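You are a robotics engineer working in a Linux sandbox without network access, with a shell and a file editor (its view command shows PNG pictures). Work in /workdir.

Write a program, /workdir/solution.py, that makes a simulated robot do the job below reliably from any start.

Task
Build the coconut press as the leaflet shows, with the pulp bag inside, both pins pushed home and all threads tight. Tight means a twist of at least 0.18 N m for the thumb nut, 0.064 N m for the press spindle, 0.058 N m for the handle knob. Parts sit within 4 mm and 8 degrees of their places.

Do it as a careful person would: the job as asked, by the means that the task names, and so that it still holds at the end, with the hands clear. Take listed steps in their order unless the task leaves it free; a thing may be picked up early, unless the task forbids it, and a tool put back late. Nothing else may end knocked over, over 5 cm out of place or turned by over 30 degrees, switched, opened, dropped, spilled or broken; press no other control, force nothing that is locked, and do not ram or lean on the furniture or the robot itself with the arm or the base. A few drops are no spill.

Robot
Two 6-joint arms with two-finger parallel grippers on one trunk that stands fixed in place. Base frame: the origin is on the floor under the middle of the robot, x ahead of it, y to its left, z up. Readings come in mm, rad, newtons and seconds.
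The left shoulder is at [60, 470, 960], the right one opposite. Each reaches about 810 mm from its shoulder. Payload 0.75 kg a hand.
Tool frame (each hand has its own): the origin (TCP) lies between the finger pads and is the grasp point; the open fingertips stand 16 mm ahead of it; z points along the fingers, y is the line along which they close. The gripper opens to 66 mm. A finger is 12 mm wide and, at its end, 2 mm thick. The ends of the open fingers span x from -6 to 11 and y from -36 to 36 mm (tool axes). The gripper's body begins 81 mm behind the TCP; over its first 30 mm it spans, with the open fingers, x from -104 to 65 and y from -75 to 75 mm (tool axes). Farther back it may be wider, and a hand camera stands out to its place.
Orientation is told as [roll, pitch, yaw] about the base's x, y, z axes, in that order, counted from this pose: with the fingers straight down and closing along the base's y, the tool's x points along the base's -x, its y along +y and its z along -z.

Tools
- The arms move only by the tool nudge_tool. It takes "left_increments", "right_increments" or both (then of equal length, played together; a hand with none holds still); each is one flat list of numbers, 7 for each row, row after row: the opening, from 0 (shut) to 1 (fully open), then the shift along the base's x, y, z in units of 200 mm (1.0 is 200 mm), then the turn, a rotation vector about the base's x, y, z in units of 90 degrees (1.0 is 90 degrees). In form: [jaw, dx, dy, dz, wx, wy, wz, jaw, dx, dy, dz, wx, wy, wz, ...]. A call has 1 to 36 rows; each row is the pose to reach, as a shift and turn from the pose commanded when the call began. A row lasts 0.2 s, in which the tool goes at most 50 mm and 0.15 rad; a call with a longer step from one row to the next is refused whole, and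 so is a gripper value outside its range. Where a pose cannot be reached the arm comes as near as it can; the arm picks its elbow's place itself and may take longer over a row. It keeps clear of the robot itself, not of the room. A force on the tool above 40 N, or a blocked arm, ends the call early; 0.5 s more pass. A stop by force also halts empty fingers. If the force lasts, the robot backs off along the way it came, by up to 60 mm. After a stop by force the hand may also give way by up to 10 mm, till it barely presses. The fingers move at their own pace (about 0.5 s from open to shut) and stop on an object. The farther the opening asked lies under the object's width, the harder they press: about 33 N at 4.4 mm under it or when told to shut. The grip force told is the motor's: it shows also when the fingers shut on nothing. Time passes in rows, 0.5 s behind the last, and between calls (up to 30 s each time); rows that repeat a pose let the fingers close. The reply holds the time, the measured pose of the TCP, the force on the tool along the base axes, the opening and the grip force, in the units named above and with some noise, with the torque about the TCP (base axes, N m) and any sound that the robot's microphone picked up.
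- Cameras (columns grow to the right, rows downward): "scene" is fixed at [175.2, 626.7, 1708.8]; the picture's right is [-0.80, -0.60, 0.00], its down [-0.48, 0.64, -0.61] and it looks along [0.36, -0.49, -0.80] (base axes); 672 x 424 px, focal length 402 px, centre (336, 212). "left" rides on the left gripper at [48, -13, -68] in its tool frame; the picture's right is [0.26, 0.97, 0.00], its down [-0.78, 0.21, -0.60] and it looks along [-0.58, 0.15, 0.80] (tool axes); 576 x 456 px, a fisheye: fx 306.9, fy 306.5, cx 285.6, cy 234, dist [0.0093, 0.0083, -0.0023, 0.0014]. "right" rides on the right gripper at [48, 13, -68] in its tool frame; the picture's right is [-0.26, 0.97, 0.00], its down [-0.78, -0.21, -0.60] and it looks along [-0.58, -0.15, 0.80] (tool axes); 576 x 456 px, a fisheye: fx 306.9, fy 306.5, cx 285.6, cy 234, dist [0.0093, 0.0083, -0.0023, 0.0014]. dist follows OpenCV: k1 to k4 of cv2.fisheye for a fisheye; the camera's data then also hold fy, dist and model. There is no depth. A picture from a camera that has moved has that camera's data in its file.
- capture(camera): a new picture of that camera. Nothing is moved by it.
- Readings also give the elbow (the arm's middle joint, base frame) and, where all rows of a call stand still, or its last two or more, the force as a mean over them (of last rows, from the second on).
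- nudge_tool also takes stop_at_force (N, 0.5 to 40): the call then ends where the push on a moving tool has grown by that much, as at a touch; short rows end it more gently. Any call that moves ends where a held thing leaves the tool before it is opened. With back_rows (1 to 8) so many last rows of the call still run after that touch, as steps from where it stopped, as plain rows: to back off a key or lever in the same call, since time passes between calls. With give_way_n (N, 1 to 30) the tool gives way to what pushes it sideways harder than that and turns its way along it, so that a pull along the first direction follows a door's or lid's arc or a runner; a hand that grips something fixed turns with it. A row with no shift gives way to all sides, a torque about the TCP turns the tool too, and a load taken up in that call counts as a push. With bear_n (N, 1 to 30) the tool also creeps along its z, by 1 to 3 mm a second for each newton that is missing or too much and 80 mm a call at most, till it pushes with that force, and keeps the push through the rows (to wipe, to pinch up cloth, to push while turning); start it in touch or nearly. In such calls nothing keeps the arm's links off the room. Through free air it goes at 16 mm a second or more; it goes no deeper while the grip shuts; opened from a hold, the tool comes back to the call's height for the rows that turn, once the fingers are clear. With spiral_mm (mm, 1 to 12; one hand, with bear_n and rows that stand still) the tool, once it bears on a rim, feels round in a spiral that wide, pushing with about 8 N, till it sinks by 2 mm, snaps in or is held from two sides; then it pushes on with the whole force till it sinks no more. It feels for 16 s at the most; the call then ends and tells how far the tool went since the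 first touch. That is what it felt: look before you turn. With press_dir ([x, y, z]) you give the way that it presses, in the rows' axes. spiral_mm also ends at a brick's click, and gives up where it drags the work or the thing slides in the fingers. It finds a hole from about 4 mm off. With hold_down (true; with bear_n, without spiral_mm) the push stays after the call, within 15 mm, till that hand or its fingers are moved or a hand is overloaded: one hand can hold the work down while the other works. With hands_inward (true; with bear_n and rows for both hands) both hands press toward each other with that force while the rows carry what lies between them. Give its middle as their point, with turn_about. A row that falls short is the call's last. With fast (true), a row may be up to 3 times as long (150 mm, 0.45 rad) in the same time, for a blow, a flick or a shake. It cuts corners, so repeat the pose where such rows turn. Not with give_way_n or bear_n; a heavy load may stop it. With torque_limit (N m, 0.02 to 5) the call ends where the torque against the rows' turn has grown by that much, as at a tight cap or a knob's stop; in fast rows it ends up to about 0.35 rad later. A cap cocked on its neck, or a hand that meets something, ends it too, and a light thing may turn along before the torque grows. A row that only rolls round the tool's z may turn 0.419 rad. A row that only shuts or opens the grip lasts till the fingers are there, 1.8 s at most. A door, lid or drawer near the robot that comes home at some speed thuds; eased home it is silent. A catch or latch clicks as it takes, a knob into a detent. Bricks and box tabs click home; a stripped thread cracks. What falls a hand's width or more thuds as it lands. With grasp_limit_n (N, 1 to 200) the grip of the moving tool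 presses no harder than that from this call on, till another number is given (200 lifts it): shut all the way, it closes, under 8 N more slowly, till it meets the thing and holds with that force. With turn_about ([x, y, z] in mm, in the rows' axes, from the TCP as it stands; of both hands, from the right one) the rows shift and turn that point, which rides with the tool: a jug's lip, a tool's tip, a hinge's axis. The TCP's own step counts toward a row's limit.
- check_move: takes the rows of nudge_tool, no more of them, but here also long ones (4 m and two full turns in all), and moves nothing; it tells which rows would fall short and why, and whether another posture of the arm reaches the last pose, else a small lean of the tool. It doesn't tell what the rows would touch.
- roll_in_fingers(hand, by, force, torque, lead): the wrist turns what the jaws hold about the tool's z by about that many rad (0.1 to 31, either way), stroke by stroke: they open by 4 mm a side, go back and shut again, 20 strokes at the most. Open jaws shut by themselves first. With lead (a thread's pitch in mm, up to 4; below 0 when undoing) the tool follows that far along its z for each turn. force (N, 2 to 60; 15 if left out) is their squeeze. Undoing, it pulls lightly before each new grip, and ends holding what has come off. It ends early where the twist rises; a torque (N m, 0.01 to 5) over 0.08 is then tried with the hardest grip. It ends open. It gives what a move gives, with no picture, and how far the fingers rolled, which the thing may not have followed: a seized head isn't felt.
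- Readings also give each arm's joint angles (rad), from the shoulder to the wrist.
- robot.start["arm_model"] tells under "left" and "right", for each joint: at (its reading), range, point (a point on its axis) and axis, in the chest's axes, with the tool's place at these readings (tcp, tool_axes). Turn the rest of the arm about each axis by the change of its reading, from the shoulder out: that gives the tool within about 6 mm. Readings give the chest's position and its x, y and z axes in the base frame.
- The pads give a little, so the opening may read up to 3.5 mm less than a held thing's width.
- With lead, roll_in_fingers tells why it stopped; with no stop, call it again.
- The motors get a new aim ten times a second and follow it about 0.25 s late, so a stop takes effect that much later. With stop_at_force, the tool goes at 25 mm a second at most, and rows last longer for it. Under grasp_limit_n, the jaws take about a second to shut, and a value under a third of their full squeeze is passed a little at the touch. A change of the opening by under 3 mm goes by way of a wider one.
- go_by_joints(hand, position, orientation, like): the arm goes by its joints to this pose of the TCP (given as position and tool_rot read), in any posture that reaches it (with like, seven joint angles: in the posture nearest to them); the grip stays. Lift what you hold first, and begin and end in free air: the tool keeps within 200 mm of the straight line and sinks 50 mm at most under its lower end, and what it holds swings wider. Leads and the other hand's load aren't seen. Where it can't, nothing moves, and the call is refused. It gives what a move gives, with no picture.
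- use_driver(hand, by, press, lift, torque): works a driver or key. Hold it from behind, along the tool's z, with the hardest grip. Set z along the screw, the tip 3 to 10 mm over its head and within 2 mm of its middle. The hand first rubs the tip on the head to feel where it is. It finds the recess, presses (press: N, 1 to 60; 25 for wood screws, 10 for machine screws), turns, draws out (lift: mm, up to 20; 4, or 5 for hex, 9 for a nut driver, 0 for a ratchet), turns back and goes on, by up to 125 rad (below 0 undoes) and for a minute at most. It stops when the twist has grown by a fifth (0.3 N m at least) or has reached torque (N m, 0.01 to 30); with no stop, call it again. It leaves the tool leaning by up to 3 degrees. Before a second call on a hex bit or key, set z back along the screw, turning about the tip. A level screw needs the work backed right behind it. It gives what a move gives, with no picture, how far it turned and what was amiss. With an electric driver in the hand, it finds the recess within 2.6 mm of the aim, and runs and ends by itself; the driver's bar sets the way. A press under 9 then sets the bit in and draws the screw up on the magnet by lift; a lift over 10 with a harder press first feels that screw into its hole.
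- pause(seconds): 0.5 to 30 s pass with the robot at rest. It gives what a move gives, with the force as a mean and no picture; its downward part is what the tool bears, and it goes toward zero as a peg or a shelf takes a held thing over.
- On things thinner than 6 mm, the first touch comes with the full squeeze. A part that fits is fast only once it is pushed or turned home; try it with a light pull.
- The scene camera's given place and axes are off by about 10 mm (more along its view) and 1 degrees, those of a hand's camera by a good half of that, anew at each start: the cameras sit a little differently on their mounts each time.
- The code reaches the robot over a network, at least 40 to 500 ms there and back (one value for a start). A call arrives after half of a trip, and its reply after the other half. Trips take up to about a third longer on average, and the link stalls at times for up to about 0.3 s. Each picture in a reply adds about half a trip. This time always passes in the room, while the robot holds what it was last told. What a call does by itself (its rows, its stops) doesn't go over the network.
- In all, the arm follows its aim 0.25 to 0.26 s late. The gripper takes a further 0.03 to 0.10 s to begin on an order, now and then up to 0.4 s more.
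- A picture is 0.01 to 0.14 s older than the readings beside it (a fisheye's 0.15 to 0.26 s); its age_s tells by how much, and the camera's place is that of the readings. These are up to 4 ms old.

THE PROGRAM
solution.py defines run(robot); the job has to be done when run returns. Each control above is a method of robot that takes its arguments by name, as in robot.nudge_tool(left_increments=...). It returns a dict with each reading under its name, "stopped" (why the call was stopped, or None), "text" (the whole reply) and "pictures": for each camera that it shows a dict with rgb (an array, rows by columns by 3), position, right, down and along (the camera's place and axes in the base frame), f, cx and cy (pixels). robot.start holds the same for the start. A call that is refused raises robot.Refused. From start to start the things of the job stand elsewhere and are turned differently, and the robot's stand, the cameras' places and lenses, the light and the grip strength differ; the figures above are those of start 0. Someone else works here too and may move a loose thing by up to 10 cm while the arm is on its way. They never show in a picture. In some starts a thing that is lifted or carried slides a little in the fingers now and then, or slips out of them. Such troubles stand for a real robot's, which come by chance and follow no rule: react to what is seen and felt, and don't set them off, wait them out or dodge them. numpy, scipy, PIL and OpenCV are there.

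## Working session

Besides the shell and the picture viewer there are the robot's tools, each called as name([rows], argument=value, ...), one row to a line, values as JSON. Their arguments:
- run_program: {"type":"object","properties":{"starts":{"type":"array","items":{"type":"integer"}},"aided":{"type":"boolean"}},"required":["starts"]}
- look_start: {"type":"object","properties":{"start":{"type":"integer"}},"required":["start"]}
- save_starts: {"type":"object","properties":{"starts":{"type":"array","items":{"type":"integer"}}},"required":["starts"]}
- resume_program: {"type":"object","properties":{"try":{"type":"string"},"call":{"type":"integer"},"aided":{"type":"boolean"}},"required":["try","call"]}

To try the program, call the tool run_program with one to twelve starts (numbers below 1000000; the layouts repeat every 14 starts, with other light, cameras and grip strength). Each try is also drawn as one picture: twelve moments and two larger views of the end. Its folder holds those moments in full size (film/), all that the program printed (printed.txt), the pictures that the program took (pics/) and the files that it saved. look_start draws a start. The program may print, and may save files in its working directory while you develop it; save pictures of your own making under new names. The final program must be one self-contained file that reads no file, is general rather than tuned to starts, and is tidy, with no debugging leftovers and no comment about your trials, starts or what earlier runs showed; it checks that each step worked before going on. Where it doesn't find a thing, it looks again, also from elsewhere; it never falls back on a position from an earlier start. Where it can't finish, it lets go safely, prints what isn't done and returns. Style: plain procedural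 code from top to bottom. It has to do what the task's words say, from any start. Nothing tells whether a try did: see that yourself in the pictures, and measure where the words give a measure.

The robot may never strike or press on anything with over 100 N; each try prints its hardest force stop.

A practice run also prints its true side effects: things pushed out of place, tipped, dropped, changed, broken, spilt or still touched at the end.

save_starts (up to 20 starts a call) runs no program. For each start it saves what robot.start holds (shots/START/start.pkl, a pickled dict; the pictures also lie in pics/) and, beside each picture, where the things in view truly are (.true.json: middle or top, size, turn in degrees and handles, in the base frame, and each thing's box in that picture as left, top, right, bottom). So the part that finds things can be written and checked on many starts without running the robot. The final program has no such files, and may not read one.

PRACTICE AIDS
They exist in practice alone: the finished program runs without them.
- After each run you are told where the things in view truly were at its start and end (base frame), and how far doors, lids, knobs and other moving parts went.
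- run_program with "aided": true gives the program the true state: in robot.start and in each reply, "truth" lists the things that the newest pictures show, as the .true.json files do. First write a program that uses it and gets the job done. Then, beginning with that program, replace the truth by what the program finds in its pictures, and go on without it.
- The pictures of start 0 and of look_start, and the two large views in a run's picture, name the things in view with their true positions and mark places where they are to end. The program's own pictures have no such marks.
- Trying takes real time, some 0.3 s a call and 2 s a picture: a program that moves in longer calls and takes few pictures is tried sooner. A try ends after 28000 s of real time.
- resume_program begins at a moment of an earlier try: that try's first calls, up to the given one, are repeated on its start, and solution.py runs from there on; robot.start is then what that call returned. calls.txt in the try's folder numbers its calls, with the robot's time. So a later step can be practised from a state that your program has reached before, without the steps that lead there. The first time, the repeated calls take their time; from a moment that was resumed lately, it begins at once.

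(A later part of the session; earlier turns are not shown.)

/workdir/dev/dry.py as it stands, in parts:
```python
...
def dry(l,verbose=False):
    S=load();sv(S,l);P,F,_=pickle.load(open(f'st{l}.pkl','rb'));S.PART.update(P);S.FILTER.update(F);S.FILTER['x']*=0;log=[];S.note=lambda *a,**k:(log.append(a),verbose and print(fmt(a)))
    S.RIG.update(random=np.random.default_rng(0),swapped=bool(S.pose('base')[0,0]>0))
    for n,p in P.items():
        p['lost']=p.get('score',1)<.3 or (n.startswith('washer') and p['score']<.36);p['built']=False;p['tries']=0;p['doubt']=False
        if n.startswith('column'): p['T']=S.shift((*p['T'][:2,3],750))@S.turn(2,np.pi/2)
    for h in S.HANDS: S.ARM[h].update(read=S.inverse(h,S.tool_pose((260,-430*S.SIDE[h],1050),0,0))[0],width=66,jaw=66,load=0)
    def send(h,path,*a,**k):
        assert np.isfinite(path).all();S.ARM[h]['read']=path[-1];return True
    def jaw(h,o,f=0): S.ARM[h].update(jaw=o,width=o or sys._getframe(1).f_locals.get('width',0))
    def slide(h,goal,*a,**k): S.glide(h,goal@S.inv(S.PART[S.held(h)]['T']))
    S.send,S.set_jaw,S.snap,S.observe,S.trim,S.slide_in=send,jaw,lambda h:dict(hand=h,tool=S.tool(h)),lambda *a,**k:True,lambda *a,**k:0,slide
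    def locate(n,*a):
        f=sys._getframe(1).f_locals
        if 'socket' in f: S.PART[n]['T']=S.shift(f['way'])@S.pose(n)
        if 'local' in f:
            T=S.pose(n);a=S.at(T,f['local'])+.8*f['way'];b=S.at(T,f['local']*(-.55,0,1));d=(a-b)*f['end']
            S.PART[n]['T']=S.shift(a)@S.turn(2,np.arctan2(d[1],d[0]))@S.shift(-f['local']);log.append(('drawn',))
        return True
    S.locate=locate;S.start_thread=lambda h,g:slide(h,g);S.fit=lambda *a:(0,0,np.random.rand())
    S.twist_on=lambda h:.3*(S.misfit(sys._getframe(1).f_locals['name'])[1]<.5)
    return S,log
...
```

```bash
cd /workdir/src; cat g_hold.py h_fit.py
```

```text
# ---------------------------------------------------------------- choosing a grasp, and taking hold

BACK_OFF = 45.
ROUND, TWOFOLD, ONE_WAY = np.arange(0, 360, 15), (0, 180), (0,)
STEEP, ANY_TILT = np.arange(-45, 46, 5), np.arange(-70, 71, 5)


def hold(point, heading, width, cost=0., lean=0):
    """point: where the fingertips' lowest corner goes. lean: how far the fingers close off level. In degrees."""
    return shift(point) @ turn(2, heading * DEG) @ turn(0, lean * DEG), width, cost


def rim(radius, z, wall, angles=(90,), cost=0.):
    return [hold((radius * np.cos(a * DEG), radius * np.sin(a * DEG), z), a + way, wall, cost)
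            for a in angles for way in (-90, 90)]


# For each kind: the turns that leave it alike, the tilts of the tool, the squeeze in N, and the holds.
HOLDS = {
    'base': (ONE_WAY, STEEP, 200, [hold((*c, 32), a, 30) for c in SOCKETS for a in (0, 90, 180, 270)]),
    'column': (TWOFOLD, np.arange(-100, 101, 10), 200,
               [hold((0, 0, z), a, 14, abs(z - 70) / 60) for z in (52, 70, 90, 110, 122) for a in (0, 90)]),
    'pin': (ROUND, np.r_[-140:-19:5, 20:141:5], 200, [hold((0, 0, z), 0, 16, abs(z - 44) / 15) for z in (35, 44, 49)]),
    'cup': (ROUND, ANY_TILT, 15, [hold((0, 0, 16), 0, 53)] + rim(26, 16, 1.5, cost=1.5)),
    'sieve': (ROUND, ANY_TILT, 15, [hold((0, 0, 11), 0, 56.2)] + rim(26.5, 12, 3.2, cost=1)),
    'pan': (ONE_WAY, STEEP, 200, rim(57.4, 8, 1.8, range(-45, 226, 15))),
    'dish': (ROUND, STEEP, 200, rim(51.75, 15, 1.5)),
    'barrel': (ROUND, STEEP, 200, rim(46.45, 52, 1.7)),
    'bag': (ROUND, ANY_TILT, 200, [hold((0, 0, 42), 0, 16)]),
    'disc': (ROUND, ANY_TILT, 200, [hold((0, 0, 22), 0, 32)]),
    'bar': (TWOFOLD, ANY_TILT, 200, [hold((x, 0, 2.5 + 0.3 * abs(lean)), 0, 30, (x / 25) ** 2 + abs(lean) / 4, lean)
                                     for x in range(-45, 46, 15) for lean in (-15, -8, 0, 8, 15)]),
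    'washer': (ROUND, ANY_TILT, 20, [hold((0, 0, 0.7), 0, 21.6)]),
    'nut': (ROUND, ANY_TILT, 200, [hold((0, 0, 2), 0, 27.4)]),
    'spindle': (ROUND, np.arange(-130, 131, 5), 200,
                [hold((0, 0, 47), 0, 26.2), hold((0, 0, 52), 0, 26.2, 0.5), hold((0, 0, 22), 0, 13.8, 1.5)]),
    'handle': (TWOFOLD, ANY_TILT, 200, [hold((0, 0, 1.5), 0, 23.4)] + [
        hold((x, 0, 1.5 + 0.2 * abs(lean)), 0, 14, abs(x) / 50 + abs(lean) / 4, lean)
        for x in (-45, -25, 25, 45) for lean in (-15, 0, 15)]),
    'knob': (ROUND, ANY_TILT, 200, [hold((0, 0, 3), 0, 24)]),
}


def grasps(name):
    """Tool poses in the part's frame, by like turn and by grasp, with each grasp's width and cost."""
    kind = name.split()[0]
    turns, tilts, _, holds = HOLDS[kind]
    places, widths, costs = zip(*holds)
    tilts = tilts * DEG
    rise = np.outer((16 - PAD[2]) * np.abs(np.cos(tilts)) + 5 * np.abs(np.sin(tilts)), UP)
    poses = np.vstack([place @ tool_pose(rise, 0, tilts) @ shift(-PAD) for place in places])
    slant = {'pin': 0.2 * (tilts > 0), 'column': 1.5 * np.cos(tilts - 0.1) ** 4}.get(kind, np.minimum(2.5 * tilts ** 2, 4))
    return turn(2, np.multiply(turns, DEG))[:, None] @ poses, np.repeat(widths, len(tilts)), np.add.outer(costs, slant).ravel()


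def gape(width):
    return min(width + 13, FULL_OPEN)


def backed(T, far, upward=True):
    """Tool poses drawn back, and up in the plane between the fingers."""
    way = upward * (UP - T[..., :3, 1] * T[..., 2:3, 1]) - T[..., :3, 2]
    return shift(far * way / (norm(way, axis=-1, keepdims=True) + 1e-9)) @ T


def grasp_costs(h, name, T, lift, watch=None):
    """The cost of each grasp for coming to the part at that pose, and for moving it from there by lift."""
    poses, widths, _ = grasps(name)
    costs, part = np.zeros(poses.shape[:2]), PART[name]
    PART[name] = dict(part, T=T, holder=None, lost=False)
    for width in set(widths):
        tools = (T @ poses[:, widths == width]).reshape(-1, 4, 4)
        cost = effort(h, tools, width + 7)
        for share, U, opening, skip in ((0.5, backed(tools, 12), gape(width), ()), (0.5, backed(tools, BACK_OFF), gape(width), ()),
                                        (0.3, shift(lift / 2) @ tools, width, (name,)), (0.5, shift(lift) @ tools, width, (name,))):
            fine = np.isfinite(cost)
            cost[fine] += share * effort(h, U[fine], opening, skip)
        if watch:
            cost[fine] += blindness(h, shift(0.8 * lift) @ tools[fine], watch)
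        costs[:, widths == width] = cost.reshape(len(poses), -1)
    PART[name] = part
    return costs


def reach_for(h, name, grasp, width, tolerance=1.):
    """Bring the open fingers round the part, looking at it on the way."""
    set_jaw(h, max(gape(width), 40))
    expected, upward = pose(name) @ grasp, not held(OTHER[h])
    travel(h, backed(expected, BACK_OFF, upward))
    for far in (BACK_OFF, 17):
        if far < BACK_OFF:
            set_jaw(h, gape(width))
            glide(h, backed(pose(name) @ grasp, far, upward))
        if not spot(sight(h), name, far / 25, far / 10) and far == BACK_OFF:
            PART['base']['doubt'], PART[name]['doubt'] = PART[name]['built'], not PART[name]['holder']
            raise Failed('the %s is not where it was' % name)
        if norm(at(pose(name) @ grasp, PAD) - at(expected, PAD)) > 12:
            raise Failed('the %s has moved' % name)
    T = pose(name) @ grasp
    glide(h, T, 5)
    trim(h, PAD, at(T, PAD), tolerance)


def grip(h, name, grasp, width):
    """Shut the fingers on the part, which settles between them."""
    off = twist_between(np.eye(4), inv(tool(h) @ shift(PAD)) @ pose(name) @ grasp @ shift(PAD)) * (1, 0, 1, 0, 1, 0)
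    set_jaw(h, 0, HOLDS[name.split()[0]][2])
    note('grip', name, ARM[h]['width'], width, off[:3])  #DEV
    if not -4.5 < ARM[h]['width'] - width < 3:
        let_go(h, width)
        PART[name]['doubt'] = True
        raise Failed('the fingers missed the %s' % name)
    put(name, twisted(shift(PAD), off) @ shift(-PAD) @ inv(grasp), (0.3, 0.3, 0.3, 0, 0, 0), h)
    loosen(name, np.array([0.7, 1.3 * (width < 5), 0.7, 0.02, 0.03, 0.02]) + abs(grasp[2, 1]) * np.array([6, 6, 6, 0.6, 0, 0.5]), PAD)
    PART[name].update(width=ARM[h]['width'], built=False)


def lose(name):
    put(name, pose(name), LOOSE)
    PART[name].update(lost=True, doubt=True)
    raise Failed('the %s slipped out of the fingers' % name)


def check_hold(h):
    """Look at the part in the fingers, in which it may have slid. Gives the picture."""
    name, pic = held(h), sight(h)
    if ARM[h]['width'] < PART[name]['width'] - 4 or not spot(pic, name, 1.5, 4):
        lose(name)
    return pic


def let_go(h, width, far=BACK_OFF):
    """Open the fingers and draw them back."""
    if held(h):
        put(held(h), pose(held(h)), LOOSE * (0.5, 0.5, 0.5, 0.3, 0.3, 0.3))
    T, upward = tool(h), not held(OTHER[h])
    set_jaw(h, width + 8)
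    glide(h, backed(T, 18, upward), 5)
    set_jaw(h, max(gape(width), 30))
    glide(h, backed(T, far, upward))


def pick(h, name, grasp, width):
    park(OTHER[h])
    reach_for(h, name, grasp, width)
    grip(h, name, grasp, width)
    T, (aside, along, _) = tool(h), misfit(name) if PART[name]['tries'] else (np.inf,) * 3
    way = seats(name)[0][:3, 2] * max(FITS[name.split()[0]][0] + 18 - along, 15) if aside < 8 else 43 * UP
    for far in np.linspace(0, norm(way), 4 if name.startswith('column') or aside < 8 else 2)[1:]:
        glide(h, shift(far * way / norm(way)) @ T, 6, True)
    check_hold(h)


def best_grasp(name, start, goals, lift, watch=None):
    """The cheapest hand and grasp to take the part from start to one of the goals: cost, hand, grasp and width."""
    poses, widths, own = grasps(name)
    options = []
    for h in HANDS:
        cost = grasp_costs(h, name, start, 45 * UP) + own
        if np.isfinite(cost).any():
            cost = cost + np.min([grasp_costs(h, name, goal, lift, watch).min(0) for goal in goals], axis=0)
        i, k = np.unravel_index(cost.argmin(), cost.shape)
        options.append((cost[i, k], h, poses[i, k], widths[k]))
    note('grasp', name, [(o[1], round(float(o[0]), 1), round(np.arccos(-o[2][2, 2]) / DEG)) for o in options])  #DEV
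    return min(options, key=lambda option: option[0])


def free_spots(name, keep_out=()):
    """Level places with room for the part and the fingers, those that both hands reach easily first."""
    floor, size = ground(MAP), norm(shape_of(name)['edges'][:, :2], axis=1).max()
    patch = cv2.getStructuringElement(cv2.MORPH_ELLIPSE, (2 * int(size / CELL) + 9,) * 2)
    level = (cv2.dilate(floor, patch) == cv2.erode(floor, patch)) & (MAP[..., 0] > table_front() + size + 12)
    spots = np.dstack([MAP, floor])[::4, ::4][level[::4, ::4]]
    room = np.full(len(spots), np.inf)
    for other, T in [(n, pose(n)) for n, part in PART.items() if n != name and not part['lost']] + list(keep_out):
        solids = shape_of(other)['solids'][other in ('rack', 'board'):]
        room = np.minimum(room, distance(apply(inv(T), spots), solids - (0, 0, 0, 0, 0, 80, 0)) - size)
    cost = np.max([norm(spots - SHOULDER[h], axis=1) for h in HANDS], axis=0) + 4 * np.maximum(35 - room, 0)
    cost[room < 12] = np.inf
    out = []
    while len(out) < 5 and np.isfinite(cost.min()):
        out.append(shift(spots[cost.argmin()]))
        cost[norm(spots - out[-1][:3, 3], axis=1) < 45] = np.inf
    return out


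def table_front():
    return pose('rack')[0, 3] - 200


def plan_hand_over(name, goals, lift, watch):
    """A grasp for each hand, and a pose in the air at which the part goes from the one to the other."""
    poses, widths, own = grasps(name)
    meetings = np.tile(np.eye(4), (900, 1, 1))
    meetings[:, :3, :3] = Rotation.random(900, random_state=1).as_matrix()
    meetings = shift((330, 0, 1020)) @ meetings @ shift(-at(poses, PAD).mean((0, 1)))
    behind = np.hstack([at(poses[0], (3, 0, z)) for z in (9, -20)])
    behind[:, [0, 3]] *= len(poses) < 3
    crowding = 4 * np.exp(-norm(behind[:, None] - behind, axis=-1) / 30)
    best = (np.inf,)
    for h in HANDS:
        first = grasp_costs(h, name, pose(name), 45 * UP) + own
        second = np.min([grasp_costs(OTHER[h], name, goal, lift, watch).min(0) for goal in goals], axis=0) + own
        pairs = first.min(0)[:, None] + second
        for k, m in zip(*np.unravel_index(np.argsort(pairs + crowding, axis=None)[:500], pairs.shape)):
            if pairs[k, m] + 1.5 >= best[0]:
                continue
            giving = poses[first[:, k].argmin(), k]
            gaps = np.min([gap_between(hand_balls(h, backed(giving, a, False)[None], widths[k] + 8),
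                                       hand_balls(OTHER[h], backed(poses[:, m], b, False), gape(widths[m]) + b / 3))
                           for a, b in ((0, 0), (25, 0), (0, 20), (0, BACK_OFF))], axis=0)
            for j in np.argsort(-gaps)[:min(np.sum(gaps > 3), 3)]:
                both = (h, giving), (OTHER[h], poses[j, m])
                cost = pairs[k, m] + 4 * np.exp(-gaps[j] / 7) + sum(
                    strain(hand, backed(meetings @ grasp, far, False)) / 2 + 0.2 * (1 + (meetings @ grasp)[:, 2, 2]) ** 2
                    for hand, grasp in both for far in (0, BACK_OFF))
                for i in np.argsort(cost)[:5]:
                    arms = [balls(hand, inverse(hand, meetings[i:i + 1] @ grasp)[0], 30) for hand, grasp in both]
                    if cost[i] < best[0] and min(gaps_to_room(*arm, (name,)).min() for arm in arms) > 25 and gap_between(*arms) > -3:
                        best = cost[i], h, giving, widths[k], meetings[i], poses[j, m], widths[m]
                        note('  meet', cost[i], gaps[j], at(giving, PAD), giving[:3, 2], at(poses[j, m], PAD), poses[j, m][:3, 2])  #DEV
    return best


def hand_over(name, h, giving, first_width, meeting, taking, width):
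    pick(h, name, giving, first_width)
    travel(h, meeting @ inv(PART[name]['T']))
    check_hold(h)
    reach_for(OTHER[h], name, taking, width)
    grip(OTHER[h], name, taking, width)
    let_go(h, first_width)
    park(h)
    check_hold(OTHER[h])


# ---------------------------------------------------------------- putting parts in their places

# For each kind: how far it goes into its place, by how many degrees it may be rocked there, and the parts that guide it.
FITS = {'column': (39, 3, ['base']), 'pin': (35.5, 4, ['base']), 'cup': (3, 4, ['base']), 'sieve': (10, 4, ['base']),
        'pan': (8, 4, ['base']), 'dish': (15, 3, ['base']), 'barrel': (23, 3, ['base']), 'bag': (68, 4, ['barrel']),
        'disc': (29, 6, ['barrel']), 'bar': (40, 1, ['column 1', 'column 2']), 'washer': (22, 12, ['column #']),
        'nut': (16, 12, ['column #']), 'spindle': (24, 8, ['bar']), 'handle': (24, 10, ['spindle']), 'knob': (11, 12, ['spindle', 'handle'])}
# For each threaded kind: its pitch, the squeeze in N for turning it, and the twist in N m that it is given.
THREADS = {'nut': (1.25, 26, 0.29), 'spindle': (4, 14, 0.14), 'knob': (1, 14, 0.13)}
LEAD_IN = 6.5


def hover(h, find_goals, depth, guides, watched=False, to_turn=False):
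    """Hold the part just outside its place, lined up by pictures of it and of the guides. Gives the goal."""
    name = held(h)
    turns = turn(2, DEG * np.array(HOLDS[name.split()[0]][0]))

    def tools(height):
        return (np.array(find_goals())[:, None] @ turns @ shift(height * UP) @ inv(PART[name]['T'])).reshape(-1, 4, 4)

    def look(pic, *steps):
        spot(pic, name, 0.5)
        return any([pic['base']] + [spot(pic, guide, *steps) for guide in guides if guide != 'base'])

    cost = sum(effort(h, T, ARM[h]['width'] + 6, (name,), 7) for T in (tools(1), tools(depth + 20), backed(tools(0), 20)))
    cost += blindness(h, tools(depth + 10), 'base') * (guides == ['base'])
    if not np.isfinite(cost.min()):
        raise Failed('the %s cannot be put in as it is held' % name)
    k = widest_arc(cost)[1] if to_turn else cost.argmin()
    travel(h, tools(depth + 20)[k])
    seen = look(check_hold(h), 1, 3)
    glide(h, tools(depth + 9)[k], 5)
    views = side_views(OTHER[h], at(find_goals()[0], depth * UP / 2), guides + [name]) if watched else []
    for view in views:
        travel(OTHER[h], view)
        seen |= look(sight(OTHER[h]), 0.5, 2)
    if guides and not seen:
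        PART['base']['doubt'] = True
        raise Failed('the place for the %s was not seen' % name)
    eye = OTHER[h] if views else h
    if not views:
        look(sight(eye), 0.5)
    glide(h, tools(depth + 4)[k], 5)
    for _ in range(1 + watched):
        look(sight(eye), 0.2)
        trim(h, PART[name]['T'][:3, 3], (tools(depth + 3)[k] @ PART[name]['T'])[:3, 3], 0.5, find_goals()[0][:3, 2])
        note('  lined', twist_between(tools(depth + 3)[k], tool(h)) / np.repeat([1, DEG], 3))  #DEV
    return tools(0)[k] @ PART[name]['T']


def offset(h, goal):
    """Where the held part is, in the frame of its goal."""
    return at(inv(goal), pose(held(h))[:3, 3])


def wiggle(h, goal, radius, push):
    """Rub the part round in a spiral and rock it about its axis, while leaning on it."""
    name, share = held(h), np.linspace(0, 1, 30)
    size = np.minimum(1.5 * share + 0.15, np.minimum(1, 6 * (1 - share)))
    path = np.c_[radius * size * np.cos(19 * share), radius * size * np.sin(19 * share), np.full(30, offset(h, goal)[2] - push)]
    rock = FITS[name.split()[0]][1] * DEG * np.sqrt(radius / 2.2) * np.sin(4 * np.pi * share)
    poses = goal @ shift(path) @ turn(2, rock) @ inv(PART[name]['T'])
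    send(h, np.vstack([joints(h), inverse(h, poses[np.isfinite(strain(h, poses))])[0]]))


def slide_in(h, goal, push=4., slack=1.2, stride=7.):
    """Lower the held part along its axis till it is home, and wiggle it where it sticks."""
    stuck = 0
    while True:
        before = offset(h, goal)[2]
        aim = max(before - stride, -push)
        glide(h, goal @ shift(aim * UP) @ inv(PART[held(h)]['T']), 2.5, True)
        after = offset(h, goal)[2]
        note('  slide', offset(h, goal), aim)  #DEV
        if after < slack and aim < -push / 2:
            return
        if before - after < 0.35 * (before - aim):
            stuck += 1
            if stuck > 4:
                raise Failed('the %s does not go in' % held(h))
            wiggle(h, goal, 0.6 + 0.8 * stuck, push + stuck)
            note('  wiggled', offset(h, goal))  #DEV


def widest_arc(costs):
    """Among costs round a circle, the best run for a clockwise stroke: its worth, first index and number of steps."""
    worth = np.array([np.cumsum(1 - np.roll(costs[::-1], first + 1)[:21] / 4) for first in range(len(costs))])
    first, steps = np.unravel_index(worth.argmax(), worth.shape)
    return worth.max(), first, steps


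def swing(h, centre, grasp, start, end, drop=0., step=0.135, **limits):
    """Carry the tool round the upright axis through centre, from one angle to another. Tells whether it got there."""
    shares = np.linspace(0, 1, int(abs(end - start) / step) + 2)[1:]
    poses = shift(centre - np.outer(drop * shares, UP)) @ turn(2, start + (end - start) * shares) @ grasp
    return send(h, inverse(h, poses)[0], **limits)


def best_stroke(name, heights):
    """The hand, grasp and angles that turn the standing part farthest at each of the heights."""
    poses, widths, own = grasps(name)
    options, part = [], PART[name]
    for h in HANDS:
        costs = []
        for height in heights:
            PART[name] = dict(part, T=shift((*part['T'][:2, 3], height)))
            costs.append(effort(h, (PART[name]['T'] @ poses).reshape(-1, 4, 4), gape(widths[0]), (name,)).reshape(poses.shape[:2]))
        for k, cost in enumerate(np.max(costs, axis=0).T):
            worth, first, steps = widest_arc(cost)
            options.append((worth - own[k], h, poses[0, k], widths[k], ROUND[first] * DEG, (ROUND[first] - ROUND[steps]) * DEG))
    PART[name] = part
    return max(options, key=lambda option: option[0])[1:]


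def start_thread(h, goal):
    """Slide the held part onto its thread and give it a first turn."""
    name = held(h)
    grasp, start = inv(PART[name]['T']), yaw_of(goal)
    free = np.isfinite(effort(h, goal @ turn(2, -ROUND * DEG) @ grasp, ARM[h]['width'] + 8, (name,), 7))
    slide_in(h, goal, 4, 2.5)
    swing(h, pose(name)[:3, 3] - 3 * UP, grasp, start, start - ROUND[np.clip(np.argmin(np.r_[free, False]) - 2, 1, 12)] * DEG, 1)
    note('  started', offset(h, goal), np.argmin(free), twist_on(h))  #DEV


def twist_on(h):
    """The twist against a clockwise turn about the upright, as the last joint feels it with little friction."""
    return forward(h, ARM[h]['read'])[:3, 2] @ RIG['reply'][h + '_moment'] / tool(h)[2, 2]


def stroke(h, name, grasp, start, end, slack):
    """Grip the part and turn it, in short steps once the slack is used up. Gives the angle reached and whether it is tight."""
    pitch, squeeze, wanted = THREADS[name.split()[0]]
    centre, angle, twists = pose(name)[:3, 3], start, [0, 0]
    set_jaw(h, 0, squeeze)
    while angle > end + 0.02 and min(twists[-2:]) < wanted:
        step = min(0.05 if twists[-1] > 0.6 * wanted else max(slack * 2 * np.pi / pitch - start + angle, 0.27), angle - end)
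        drop = pitch * step / (2 * np.pi)
        free = swing(h, centre - 1.5 * UP, grasp, angle, angle - step, drop)
        centre, angle = centre - drop * UP, angle - step
        twists.append(twist_on(h))
        off = twist_between(shift(centre) @ turn(2, angle) @ grasp, tool(h))
        note('    step', step, twists[-1], off[:3], off[5] / DEG, ARM[h]['width'])  #DEV
        if not free or norm(off[:2]) > 3.5:
            return start + 0.3 - (start + 0.3 - yaw_of(tool(h) @ inv(grasp))) % (2 * np.pi), False
    return angle, min(twists[-2:]) >= wanted
```

```bash
cd /workdir/src; cat i_build.py; cd ../dev; sed -i "s/p\['tries'\]=0/p['tries']=0;p['doubt']=False/" dry.py; sed -i "s/log.append(('drawn',))/log.append(('drawn',))\n        return True/" dry.py; cat hook.py
```

```text
# ---------------------------------------------------------------- the steps of the leaflet

def seats(name):
    """The poses at which a part is in its place."""
    kind, base = name.split()[0], levelled(pose('base'), pose('base')[2, 3])
    column = 'column ' + name[-1]
    socket = base @ shift((*SOCKETS[int((name[-1] == '1') == RIG['swapped'])], 0))
    if kind == 'bar':
        tops = [at(pose(n), (0, 0, 175)) for n in ('column 1', 'column 2')]
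        return [shift((*np.mean(tops, axis=0)[:2], base[2, 3] + 159.3)) @ turn(2, np.arctan2(*np.subtract(*tops)[1::-1]))]
    if kind == 'handle':
        return [shift(at(pose('spindle'), (0, 0, 73.5)) - 12 * UP) @ turn(2, yaw_of(pose('spindle')) + a) for a in (0, np.pi / 2)]
    return [{'column': lambda: socket @ shift(20.3 * UP),
             'pin': lambda: socket @ shift((0, 20.5, 45.8)) @ turn(0, np.pi / 2),
             'cup': lambda: base @ shift((*CUP_RING, 11)),
             'sieve': lambda: base @ shift((*CUP_RING, 30.5)),
             'pan': lambda: base @ shift((*MIDDLE, 63)),
             'dish': lambda: base @ shift((*MIDDLE, 67.5)),
             'barrel': lambda: base @ shift((*MIDDLE, 71.5)),
             'bag': lambda: shift((*at(pose('barrel'), 50 * UP)[:2], base[2, 3] + 72.5)),
             'disc': lambda: shift((*at(pose('barrel'), 60 * UP)[:2], base[2, 3] + 112)),
             'washer': lambda: shift(at(pose(column), 175 * UP) - 18 * UP),
             'nut': lambda: shift(at(pose(column), 175 * UP) - 12 * UP),
             'spindle': lambda: shift(at(pose('bar'), 18 * UP) - FITS[kind][0] * UP),
             'knob': lambda: shift((at(pose('spindle'), 73.5 * UP) + at(pose('handle'), 12 * UP)) / 2)}[kind]()]


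ORDER = ['column 1', 'column 2', 'pin 1', 'pin 2', 'cup', 'sieve', 'pan', 'dish', 'barrel', 'bag', 'disc', 'bar',
         'washer 1', 'washer 2', 'nut 1', 'nut 2', 'spindle', 'handle', 'knob']


def set_down(h, place):
    name = held(h)
    goal = hover(h, lambda: [place], 0, [])
    slide_in(h, goal, 2, 3)
    let_go(h, ARM[h]['width'] + 1)


def carry(name, h, grasp, width, place):
    pick(h, name, grasp, width)
    set_down(h, place)


def move_aside(name, keep_out=()):
    """Put a part down at another free place."""
    options = [(*best_grasp(name, pose(name), [place], 20 * UP), place) for place in free_spots(name, keep_out)]
    cost, *plan = min(options, key=lambda option: option[0], default=[np.inf])
    if not np.isfinite(cost):
        raise Failed('the %s cannot be moved aside' % name)
    note('clear', name)  #DEV
    carry(name, *plan)


def plan_drag():
    """The best shift of the base toward the robot, between the boards; the lane it needs; the parts that lie in it."""
    T = pose('base')
    plate = apply(T, oblong(112, 99, 0, n=(30, 30))[:, :3])
    outlines = {name: apply(pose(name), shape_of(name)['edges'][:, :3]) for name in PART if not PART[name]['lost']}
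    sides = outlines['rack'][:, 1].max() + 15 - plate[:, 1].min(), outlines['board'][:, 1].min() - 15 - plate[:, 1].max()
    options = []
    for way in [np.zeros(3)] + [np.array([x, y, 0]) for x in np.arange(table_front() + 18 - plate[:, 0].min(), -15, 8)
                                for y in np.linspace(*sides, 6)]:
        lane = [shift(share * way) @ T for share in (0.3, 0.65, 1, 1 - 8 / min(way[0], -1))]
        blocking = [name for name in ORDER if name in outlines and way.any()
                    and distance(apply(inv(lane), outlines[name]), [box(112, 99, 0, 99)]).min() < 6]
        far = norm(at(lane[2], (*MIDDLE, 220)) - SHOULDER['right'])
        options.append((np.exp((far - 540) / 50) + len(blocking) + 0.3 * way.any(), way, lane, blocking))
    return min(options, key=lambda option: option[0])[1:]


def drag_socket(socket, way):
    """Take one socket of the base in the fingers and pull it; the soft arm must be urged well beyond the goal."""
    poses, widths, own = grasps('base')
    own[np.abs(at(poses[0], PAD)[:, 0] - socket[0]) > 50] = np.inf
    costs = np.array([own + grasp_costs(h, 'base', pose('base'), way)[0] for h in HANDS])
    if not np.isfinite(costs.min()):
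        return False
    h, grasp, width = HANDS[costs.min(1).argmin()], poses[0, costs.min(0).argmin()], widths[0]
    park(OTHER[h])
    reach_for(h, 'base', grasp, width, 2)
    set_jaw(h, 0)
    goal = tool(h)[:3, 3] + way
    for urge in (12, 18, 23, 28, 33):
        left = goal - tool(h)[:3, 3]
        note('  drag', left)  #DEV
        if left @ way > 5 * norm(way) and ARM[h]['width'] > width - 6:
            glide(h, shift(left * (1 + urge / norm(left))) @ tool(h), 6, True)
    let_go(h, width + 8)
    locate('base', [pose('base')])
    return True


def draw_base_near():
    """Walk the base toward the robot by its sockets, after moving aside what lies in its way."""
    way, lane, blocking = plan_drag()
    for name in blocking:
        move_aside(name, [('base', T) for T in lane])
    sockets = np.c_[SOCKETS, (0, 0)]
    goals = apply(pose('base'), sockets) + way
    for _ in range(4):
        ways = goals - apply(pose('base'), sockets)
        if ways[:, 0].mean() > -14:
            return
        for k in np.argsort(ways[:, 0] + 0.3 * goals[:, 0]):
            if drag_socket(SOCKETS[k], ways[k] * min(1, (55 + abs(ways[k, 0] - ways[1 - k, 0])) / norm(ways[k]))):
                break


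def draw_by_end(name, end):
    """Pull one end of a long part that lies too far for a grasp toward the robot, with the shut fingertips on it."""
    local = ((95, 0, 18) if name == 'bar' else (50, 0, 12)) * np.array([end, 1, 1])
    h = min(HANDS, key=lambda h: norm(at(pose(name), local) - SHOULDER[h]))
    way = (SHOULDER[h] - at(pose(name), local)) * (1, 1, 0)
    way *= 55 / norm(way)
    heading, tilt = np.array(np.meshgrid(ROUND, ANY_TILT)).reshape(2, -1) * DEG
    poses = tool_pose((0, 0, 0), heading, tilt) @ shift(-np.c_[3 - 4 * np.sign(-tilt), 0 * tilt, 16 + 0 * tilt])
    cost = sum(effort(h, shift(at(pose(name), local) + step) @ poses, 0, (name,)) for step in (-5 * UP, 25 * UP)) + tilt ** 2
    cost += strain(h, shift(at(pose(name), local) + way) @ poses)
    if not np.isfinite(cost.min()):
        return
    park(OTHER[h])
    set_jaw(h, 40)
    travel(h, shift(at(pose(name), local) + 25 * UP) @ poses[cost.argmin()])
    if spot(sight(h), name, 2, 5):
        T = shift(at(pose(name), local)) @ poses[cost.argmin()]
        set_jaw(h, 0)
        glide(h, shift(2 * UP) @ T, 5)
        steps = [share * way - 11 * UP for share in np.linspace(0, 1, 12)] + [way, way + 15 * UP, way + 40 * UP]
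        send(h, inverse(h, shift(steps[:1] + steps) @ T)[0])
    locate(name, [pose(name)])


def pair_up(kind):
    """Of two like parts, let the one farther left go to the socket farther left."""
    one, two = kind + ' 1', kind + ' 2'
    if (pose(one) - pose(two))[1, 3] * (seats('column 1')[0] - seats('column 2')[0])[1, 3] < 0:
        PART[one], PART[two] = PART[two], PART[one]


def plan_fetch(name):
    """The cheapest way to get the part into a hand that can put it in its place: cost, function and arguments."""
    kind, goals = name.split()[0], seats(name)
    lift = goals[0][:3, 2] * (FITS[kind][0] + 20)
    watch = 'base' if FITS[kind][2] == ['base'] else None
    cost, h, grasp, width = best_grasp(name, pose(name), goals, lift, watch)
    plans = [(cost, pick, (h, name, grasp, width))]
    if cost > 7 and kind not in ('bag', 'washer', 'nut', 'knob'):
        cost, *plan = plan_hand_over(name, goals, lift, watch)
        plans.append((cost + 1, hand_over, (name, *plan)))
    if cost > 7 and kind not in ('column', 'pin', 'spindle'):
        for place in free_spots(name):
            first, second = best_grasp(name, pose(name), [place], 20 * UP), best_grasp(name, place, goals, lift, watch)
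            plans.append((max(first[0], second[0]) + 2 + 0.1 * second[0], carry, (name, *first[1:], place)))
    return min(plans, key=lambda plan: plan[0])


def clear_the_way(name):
    """Move aside the loose part that keeps the hands most from this one, or from its place."""
    places = [pose(name), seats(name)[0]]
    loose = [other for other in ORDER if other != name and not PART[other]['built'] and not PART[other]['lost']]
    loose = sorted(loose, key=lambda other: min(norm((pose(other) - T)[:2, 3]) for T in places) - 2 * shape_of(other)['radius'])[:4]
    for other in loose:
        PART[other]['lost'] = True
        cost = plan_fetch(name)[0]
        if cost < 12:
            break
    for each in loose:
        PART[each]['lost'] = False
    if loose and cost < 12:
        move_aside(other, [('unknown', shift((*T[:2, 3], TABLE))) for T in places + [pose(other)]])


def fetch(name):
    """Get the part into a hand that can put it in its place."""
    for end in np.copysign(1, -pose(name)[0, 0]) * np.array([1, -1, 1, -1]):
        if name in ('bar', 'handle') and best_grasp(name, pose(name), [pose(name)], UP)[0] > 12:
            draw_by_end(name, end)
    for _ in range(3):
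        cost, action, arguments = plan_fetch(name)
        if cost > 15:
            clear_the_way(name)
            cost, action, arguments = plan_fetch(name)
        note('PLAN', name, cost, action.__name__)  #DEV
        if np.isfinite(cost):
            action(*arguments)
        if PART[name]['holder']:
            return PART[name]['holder']
    raise Failed('no hand can take the %s to its place' % name)


def misfit(name):
    """How far a part is from its place: sideways, along its axis, and by angle."""
    off = inv(seats(name)[0]) @ pose(name)
    middle = at(off, (0, 0, shape_of(name)['edges'][:, 2].max() / 2))
    return norm(middle[:2]), off[2, 3], np.hypot(np.arccos(min(off[2, 2], 1)), (name == 'pan') * yaw_of(off))


def is_seated(name):
    """Whether the part is in its place, or on its thread. Parts that have play there are held to a closer measure."""
    kind, (aside, along, angle) = name.split()[0], misfit(name)
    has_play = kind in ('cup', 'sieve', 'pan', 'dish', 'barrel', 'bag', 'disc')
    return (not PART[name]['holder'] and aside < (3 if has_play else 4.5) and angle < 7 * DEG
            and -5 < along < (FITS[kind][0] - 1.5 if kind in THREADS else 3.5))


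def inspect(h, name):
    """Look at a part that the hand has just let go of, from elsewhere if need be."""
    if not spot(sight(h), name, 1.5, 4) and not spot(glance(pose(name)[:3, 3], 1)[0], name, 2, 4):
        PART[name]['doubt'] = True
        raise Failed('the %s is not seen where it was put' % name)


def install(name):
    """Bring a part to its place; the other hand's camera helps with the bar, which hides the studs, and after a failure."""
    kind = name.split()[0]
    depth, _, guides = FITS[kind]
    if name == 'handle' and not PART[name]['holder']:
        find_square()
    h = PART[name]['holder'] or fetch(name)
    goal = hover(h, lambda: seats(name), depth, [guide.replace('#', name[-1]) for guide in guides],
                 kind == 'bar' or PART[name]['tries'] > 0, kind in THREADS)
    PART[name]['tries'] += 1
    try:
        if kind in THREADS:
            start_thread(h, goal @ shift((depth - LEAD_IN) * UP))
        else:
            slide_in(h, goal, 3, 3)
    except Failed:
        if held(h):
            glide(h, shift((depth + 15 - offset(h, goal)[2]) * goal[:3, 2]) @ tool(h), 5, True)
        raise
    let_go(h, ARM[h]['width'] + 1)
    inspect(h, name)
    note('PLACED', name, *misfit(name)[:2], misfit(name)[2] / DEG)  #DEV
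    if not is_seated(name):
        PART[name]['doubt'] = True
        raise Failed('the %s does not sit in its place' % name)


def screw(name):
    """Turn the part home, stroke by stroke."""
    pitch = THREADS[name.split()[0]][0]
    h, grasp, width, start, end = best_stroke(name, (pose(name)[2, 3], seats(name)[0][2, 3]))
    note('STROKE', h, np.arccos(-grasp[2, 2]) / DEG, (start - end) / DEG)  #DEV
    middle = at(grasp, PAD)
    park(OTHER[h])
    stand_upright(name, middle, start)
    reach_for(h, name, grasp, width)
    for _ in range(45):
        stand_upright(name, middle, start)
        angle, tight = stroke(h, name, grasp, start, end, misfit(name)[1] - 1.8)
        note('  stroke', pose(name)[:3, 3] - (0, 0, TABLE), misfit(name)[1], (start - angle) / DEG, twist_on(h))  #DEV
        PART[name]['T'] = shift(pitch * (angle - start) / (2 * np.pi) * UP) @ pose(name)
        if tight:
            RIG.get('after', lambda *a: 0)(h, name, grasp, angle)  #DEV
            break
        set_jaw(h, gape(width))
        swing(h, pose(name)[:3, 3], grasp, angle, start)
        spot(sight(h), name, 1, 3)
        trim(h, PAD, at(pose(name), middle), 1.3)
    let_go(h, width)
    inspect(h, name)
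    note('TIGHT', name, tight, *misfit(name))  #DEV
    if not tight or misfit(name)[1] > 3.5:
        raise Failed('the %s did not come tight in its place' % name)


def stand_upright(name, pivot, yaw):
    """A round part on its thread stands upright, and may be taken as turned to any angle."""
    PART[name]['T'] = shift(at(pose(name), pivot)) @ turn(2, yaw) @ shift(-pivot)


def find_square():
    """Turn the spindle's pose to the faces of its square, as close pictures show them."""
    yaws, matches, pics = np.arange(0, 90, 5) * DEG, 0, []
    for _ in range(3):
        pics.append(look_at(at(pose('spindle'), 68 * UP), 55, unlike=pics))
        if spot(steadied(pics[-1]), 'spindle', 0.5, 2):
            cov = np.diag([0.3, 0.3, 0.3, 0.002, 0.002, 0.01]) ** 2
            matches += np.array([fit(pics[-1:], 'square', pose('spindle') @ turn(2, yaw), cov)[2] for yaw in yaws]) ** 3
    mean = np.sum(matches * np.exp(4j * yaws))
    if not mean:
        raise Failed('the square of the spindle was not seen')
    PART['spindle']['T'] = pose('spindle') @ turn(2, np.angle(mean) / 4)
    note('SQUARE', yaw_of(pose('spindle')) / DEG, np.int32(100 * matches))  #DEV


def recover():
    """After a failure: empty hands open and rise."""
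    for h in HANDS:
        if not held(h) and tool(h)[2, 3] < 1020:
            set_jaw(h, max(ARM[h]['width'] + 8, 30))
            glide(h, backed(tool(h), 25), 5, True)


def build_in(name):
    """One step of the leaflet."""
    if not is_seated(name):
        install(name)
    PART[name]['built'] = True
    if name.split()[0] in THREADS:
        RIG.get('check', lambda *a: 0)('screw ' + name)  #DEV
        screw(name)


def likely_poses(name):
    """Where to begin looking for a part: where it was, or below if it fell, or in its place if it was near that."""
    T = pose(name)
    poses = [levelled(T, ground(T[None, :2, 3])[0]) if PART[name]['lost'] else T]
    return seats(name) + poses if PART[name]['tries'] and misfit(name)[0] < 12 else poses


def persist(step, *arguments):
    """Do a step; after a failure, look again for what is in doubt and try anew."""
    for attempt in range(6):
        try:
            if attempt:
                recover()
            for name, part in list(PART.items()):
                if part['doubt'] or (part['lost'] and name in arguments):
                    if not locate(name, likely_poses(name) if part['doubt'] else ()) and name in arguments:
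                        if attempt == 0 and name.startswith('washer'):
                            move_aside('handle', [('handle', pose('handle'))])
                        raise Failed('the %s was not found' % name)
            return step(*arguments)
        except Failed as trouble:
            note('FAILED', trouble)  #DEV
            last = trouble
    raise last


def lay_down(h):
    """Lay what the hand holds on a free place of the table."""
    name = held(h)
    turns = turn(2, DEG * ROUND[::2])
    rests = (turns[:, None] @ rests_of(name, True)[-1] @ turns).reshape(-1, 4, 4)
    tools = np.vstack([shift(rise * UP) @ place @ rests @ inv(PART[name]['T']) for place in free_spots(name) for rise in (1, 8)])
    cost = effort(h, tools, ARM[h]['width'] + 8, (name,)) + strain(h, shift(30 * UP) @ tools) + tools[:, 2, 3] / 2
    if not np.isfinite(cost.min()):
        raise Failed('there is no place to lay down the %s' % name)
    travel(h, shift(30 * UP) @ tools[cost.argmin()])
    glide(h, tools[cost.argmin()], 5, True)
    let_go(h, ARM[h]['width'] + 1)


def stand_clear():
    for h in HANDS:
        if held(h):
            lay_down(h)
    for h in sorted(HANDS, key=lambda h: -tool(h)[2, 3]):
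        park(h)


def run(robot):
    start_up(robot)
    to_do = list(ORDER)
    try:
        persist(take_stock)
        persist(draw_base_near)
        for name in ORDER:
            if name.endswith('1'):
                pair_up(name[:-2])
            persist(build_in, name)
            to_do.remove(name)
    except Failed as trouble:
        print('Stopped: %s. Not done: %s.' % (trouble, ', '.join(to_do)))
        recover()
    try:
        persist(stand_clear)
    except Failed as trouble:
        print('The hands are not clear: %s.' % trouble)

def after(h,name,grasp,angle):
    if name!='knob': return
    set_jaw(h,0);c=pose(name)[:3,3];log=[]
    for i in range(14):
        swing(h,c,grasp,angle-.04*i,angle-.04*(i+1));log.append('%d:%d'%(-1000*twist_between(shift(c)@turn(2,angle)@grasp,tool(h))[5],100*twist_on(h)))
    note('TIGHT hard',*log)
RIG['after']=after
```

```bash
cd /workdir/dev; (time bash D) 2>&1 | tail -30; nproc
```

```text
0 [506   7]['bag', 'washer 2', 'knob'] colu1:h6 pin1:p6 cup:h8 siev:p6 DDbar:p7 nut1:c9p6/l45,75/l0,300/l35,120/l40,120 14
1 [428   3]['cup', 'bag', 'nut 1', 'knob'] colu1:h5 DDDDbar:p13/l0,300/r0,300/l40,120/l45,120 18
2 [427   7]['bag'] colu2:h4 wash2:c7p5/r0,300 nut2:p6/l0,300/l35,120/l40,120 13
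3 [432  13]['nut 2'] colu2:h5 pin2:h5 bar:p6/r15,180/l0,300/l35,120/l40,120 11
4 [441 -17][] (column 1)pin1:p4 pin2:h8 !bar<fetch:189> wash1:c11p8 !nut 1<screw:266>/l0,300/l0,300/l5,300 78
5 [368   3]['cup', 'nut 1']/l5,300/r5,300/l25,135/l25,135 14
6 [389 -39]['washer 1', 'spindle']/r40,120/r0,300/r40,165/r35,150 15
7 [426   3]['sieve'] colu1:h6 wash1:p7/l0,300/r0,300/l40,120/l45,120 12
8 [444  -4]['sieve', 'nut 1'] pin1:h5 Dbar:p9/r45,105/r5,300 spin:p6/r35,150 !handle<fetch:189>/r40,150 32
9 [443   9]['nut 1', 'knob'] colu1:h6 bar:p9/l40,105/l5,300/l25,150/l35,150 13
10 [429  11]['sieve', 'bag', 'nut 1'] colu1:h6 DDbar:p10/l0,300/r0,300/l35,120/l40,120 16
11 [513  14][] colu1:h10 cup:p6 (column 2)pan:p4 !bar<fetch:189> wash1:p6 wash2:c6p4 nut1:p6/l55,75 nut2:c6p3/l15,300 spin:p7/l45,165 hand:p6 knob:c6p3/l25,135 63
12 [373 -35]['disc']/r5,300/l0,300 spin:p10/r20,165/r20,165 14
13 [468 -53][] cup:c4p2 bar:p9 wash1:p6/r50,90/r0,300/r35,120/r35,120 15

real	2m46.814s
user	5m25.472s
sys	0m2.452s
2
```

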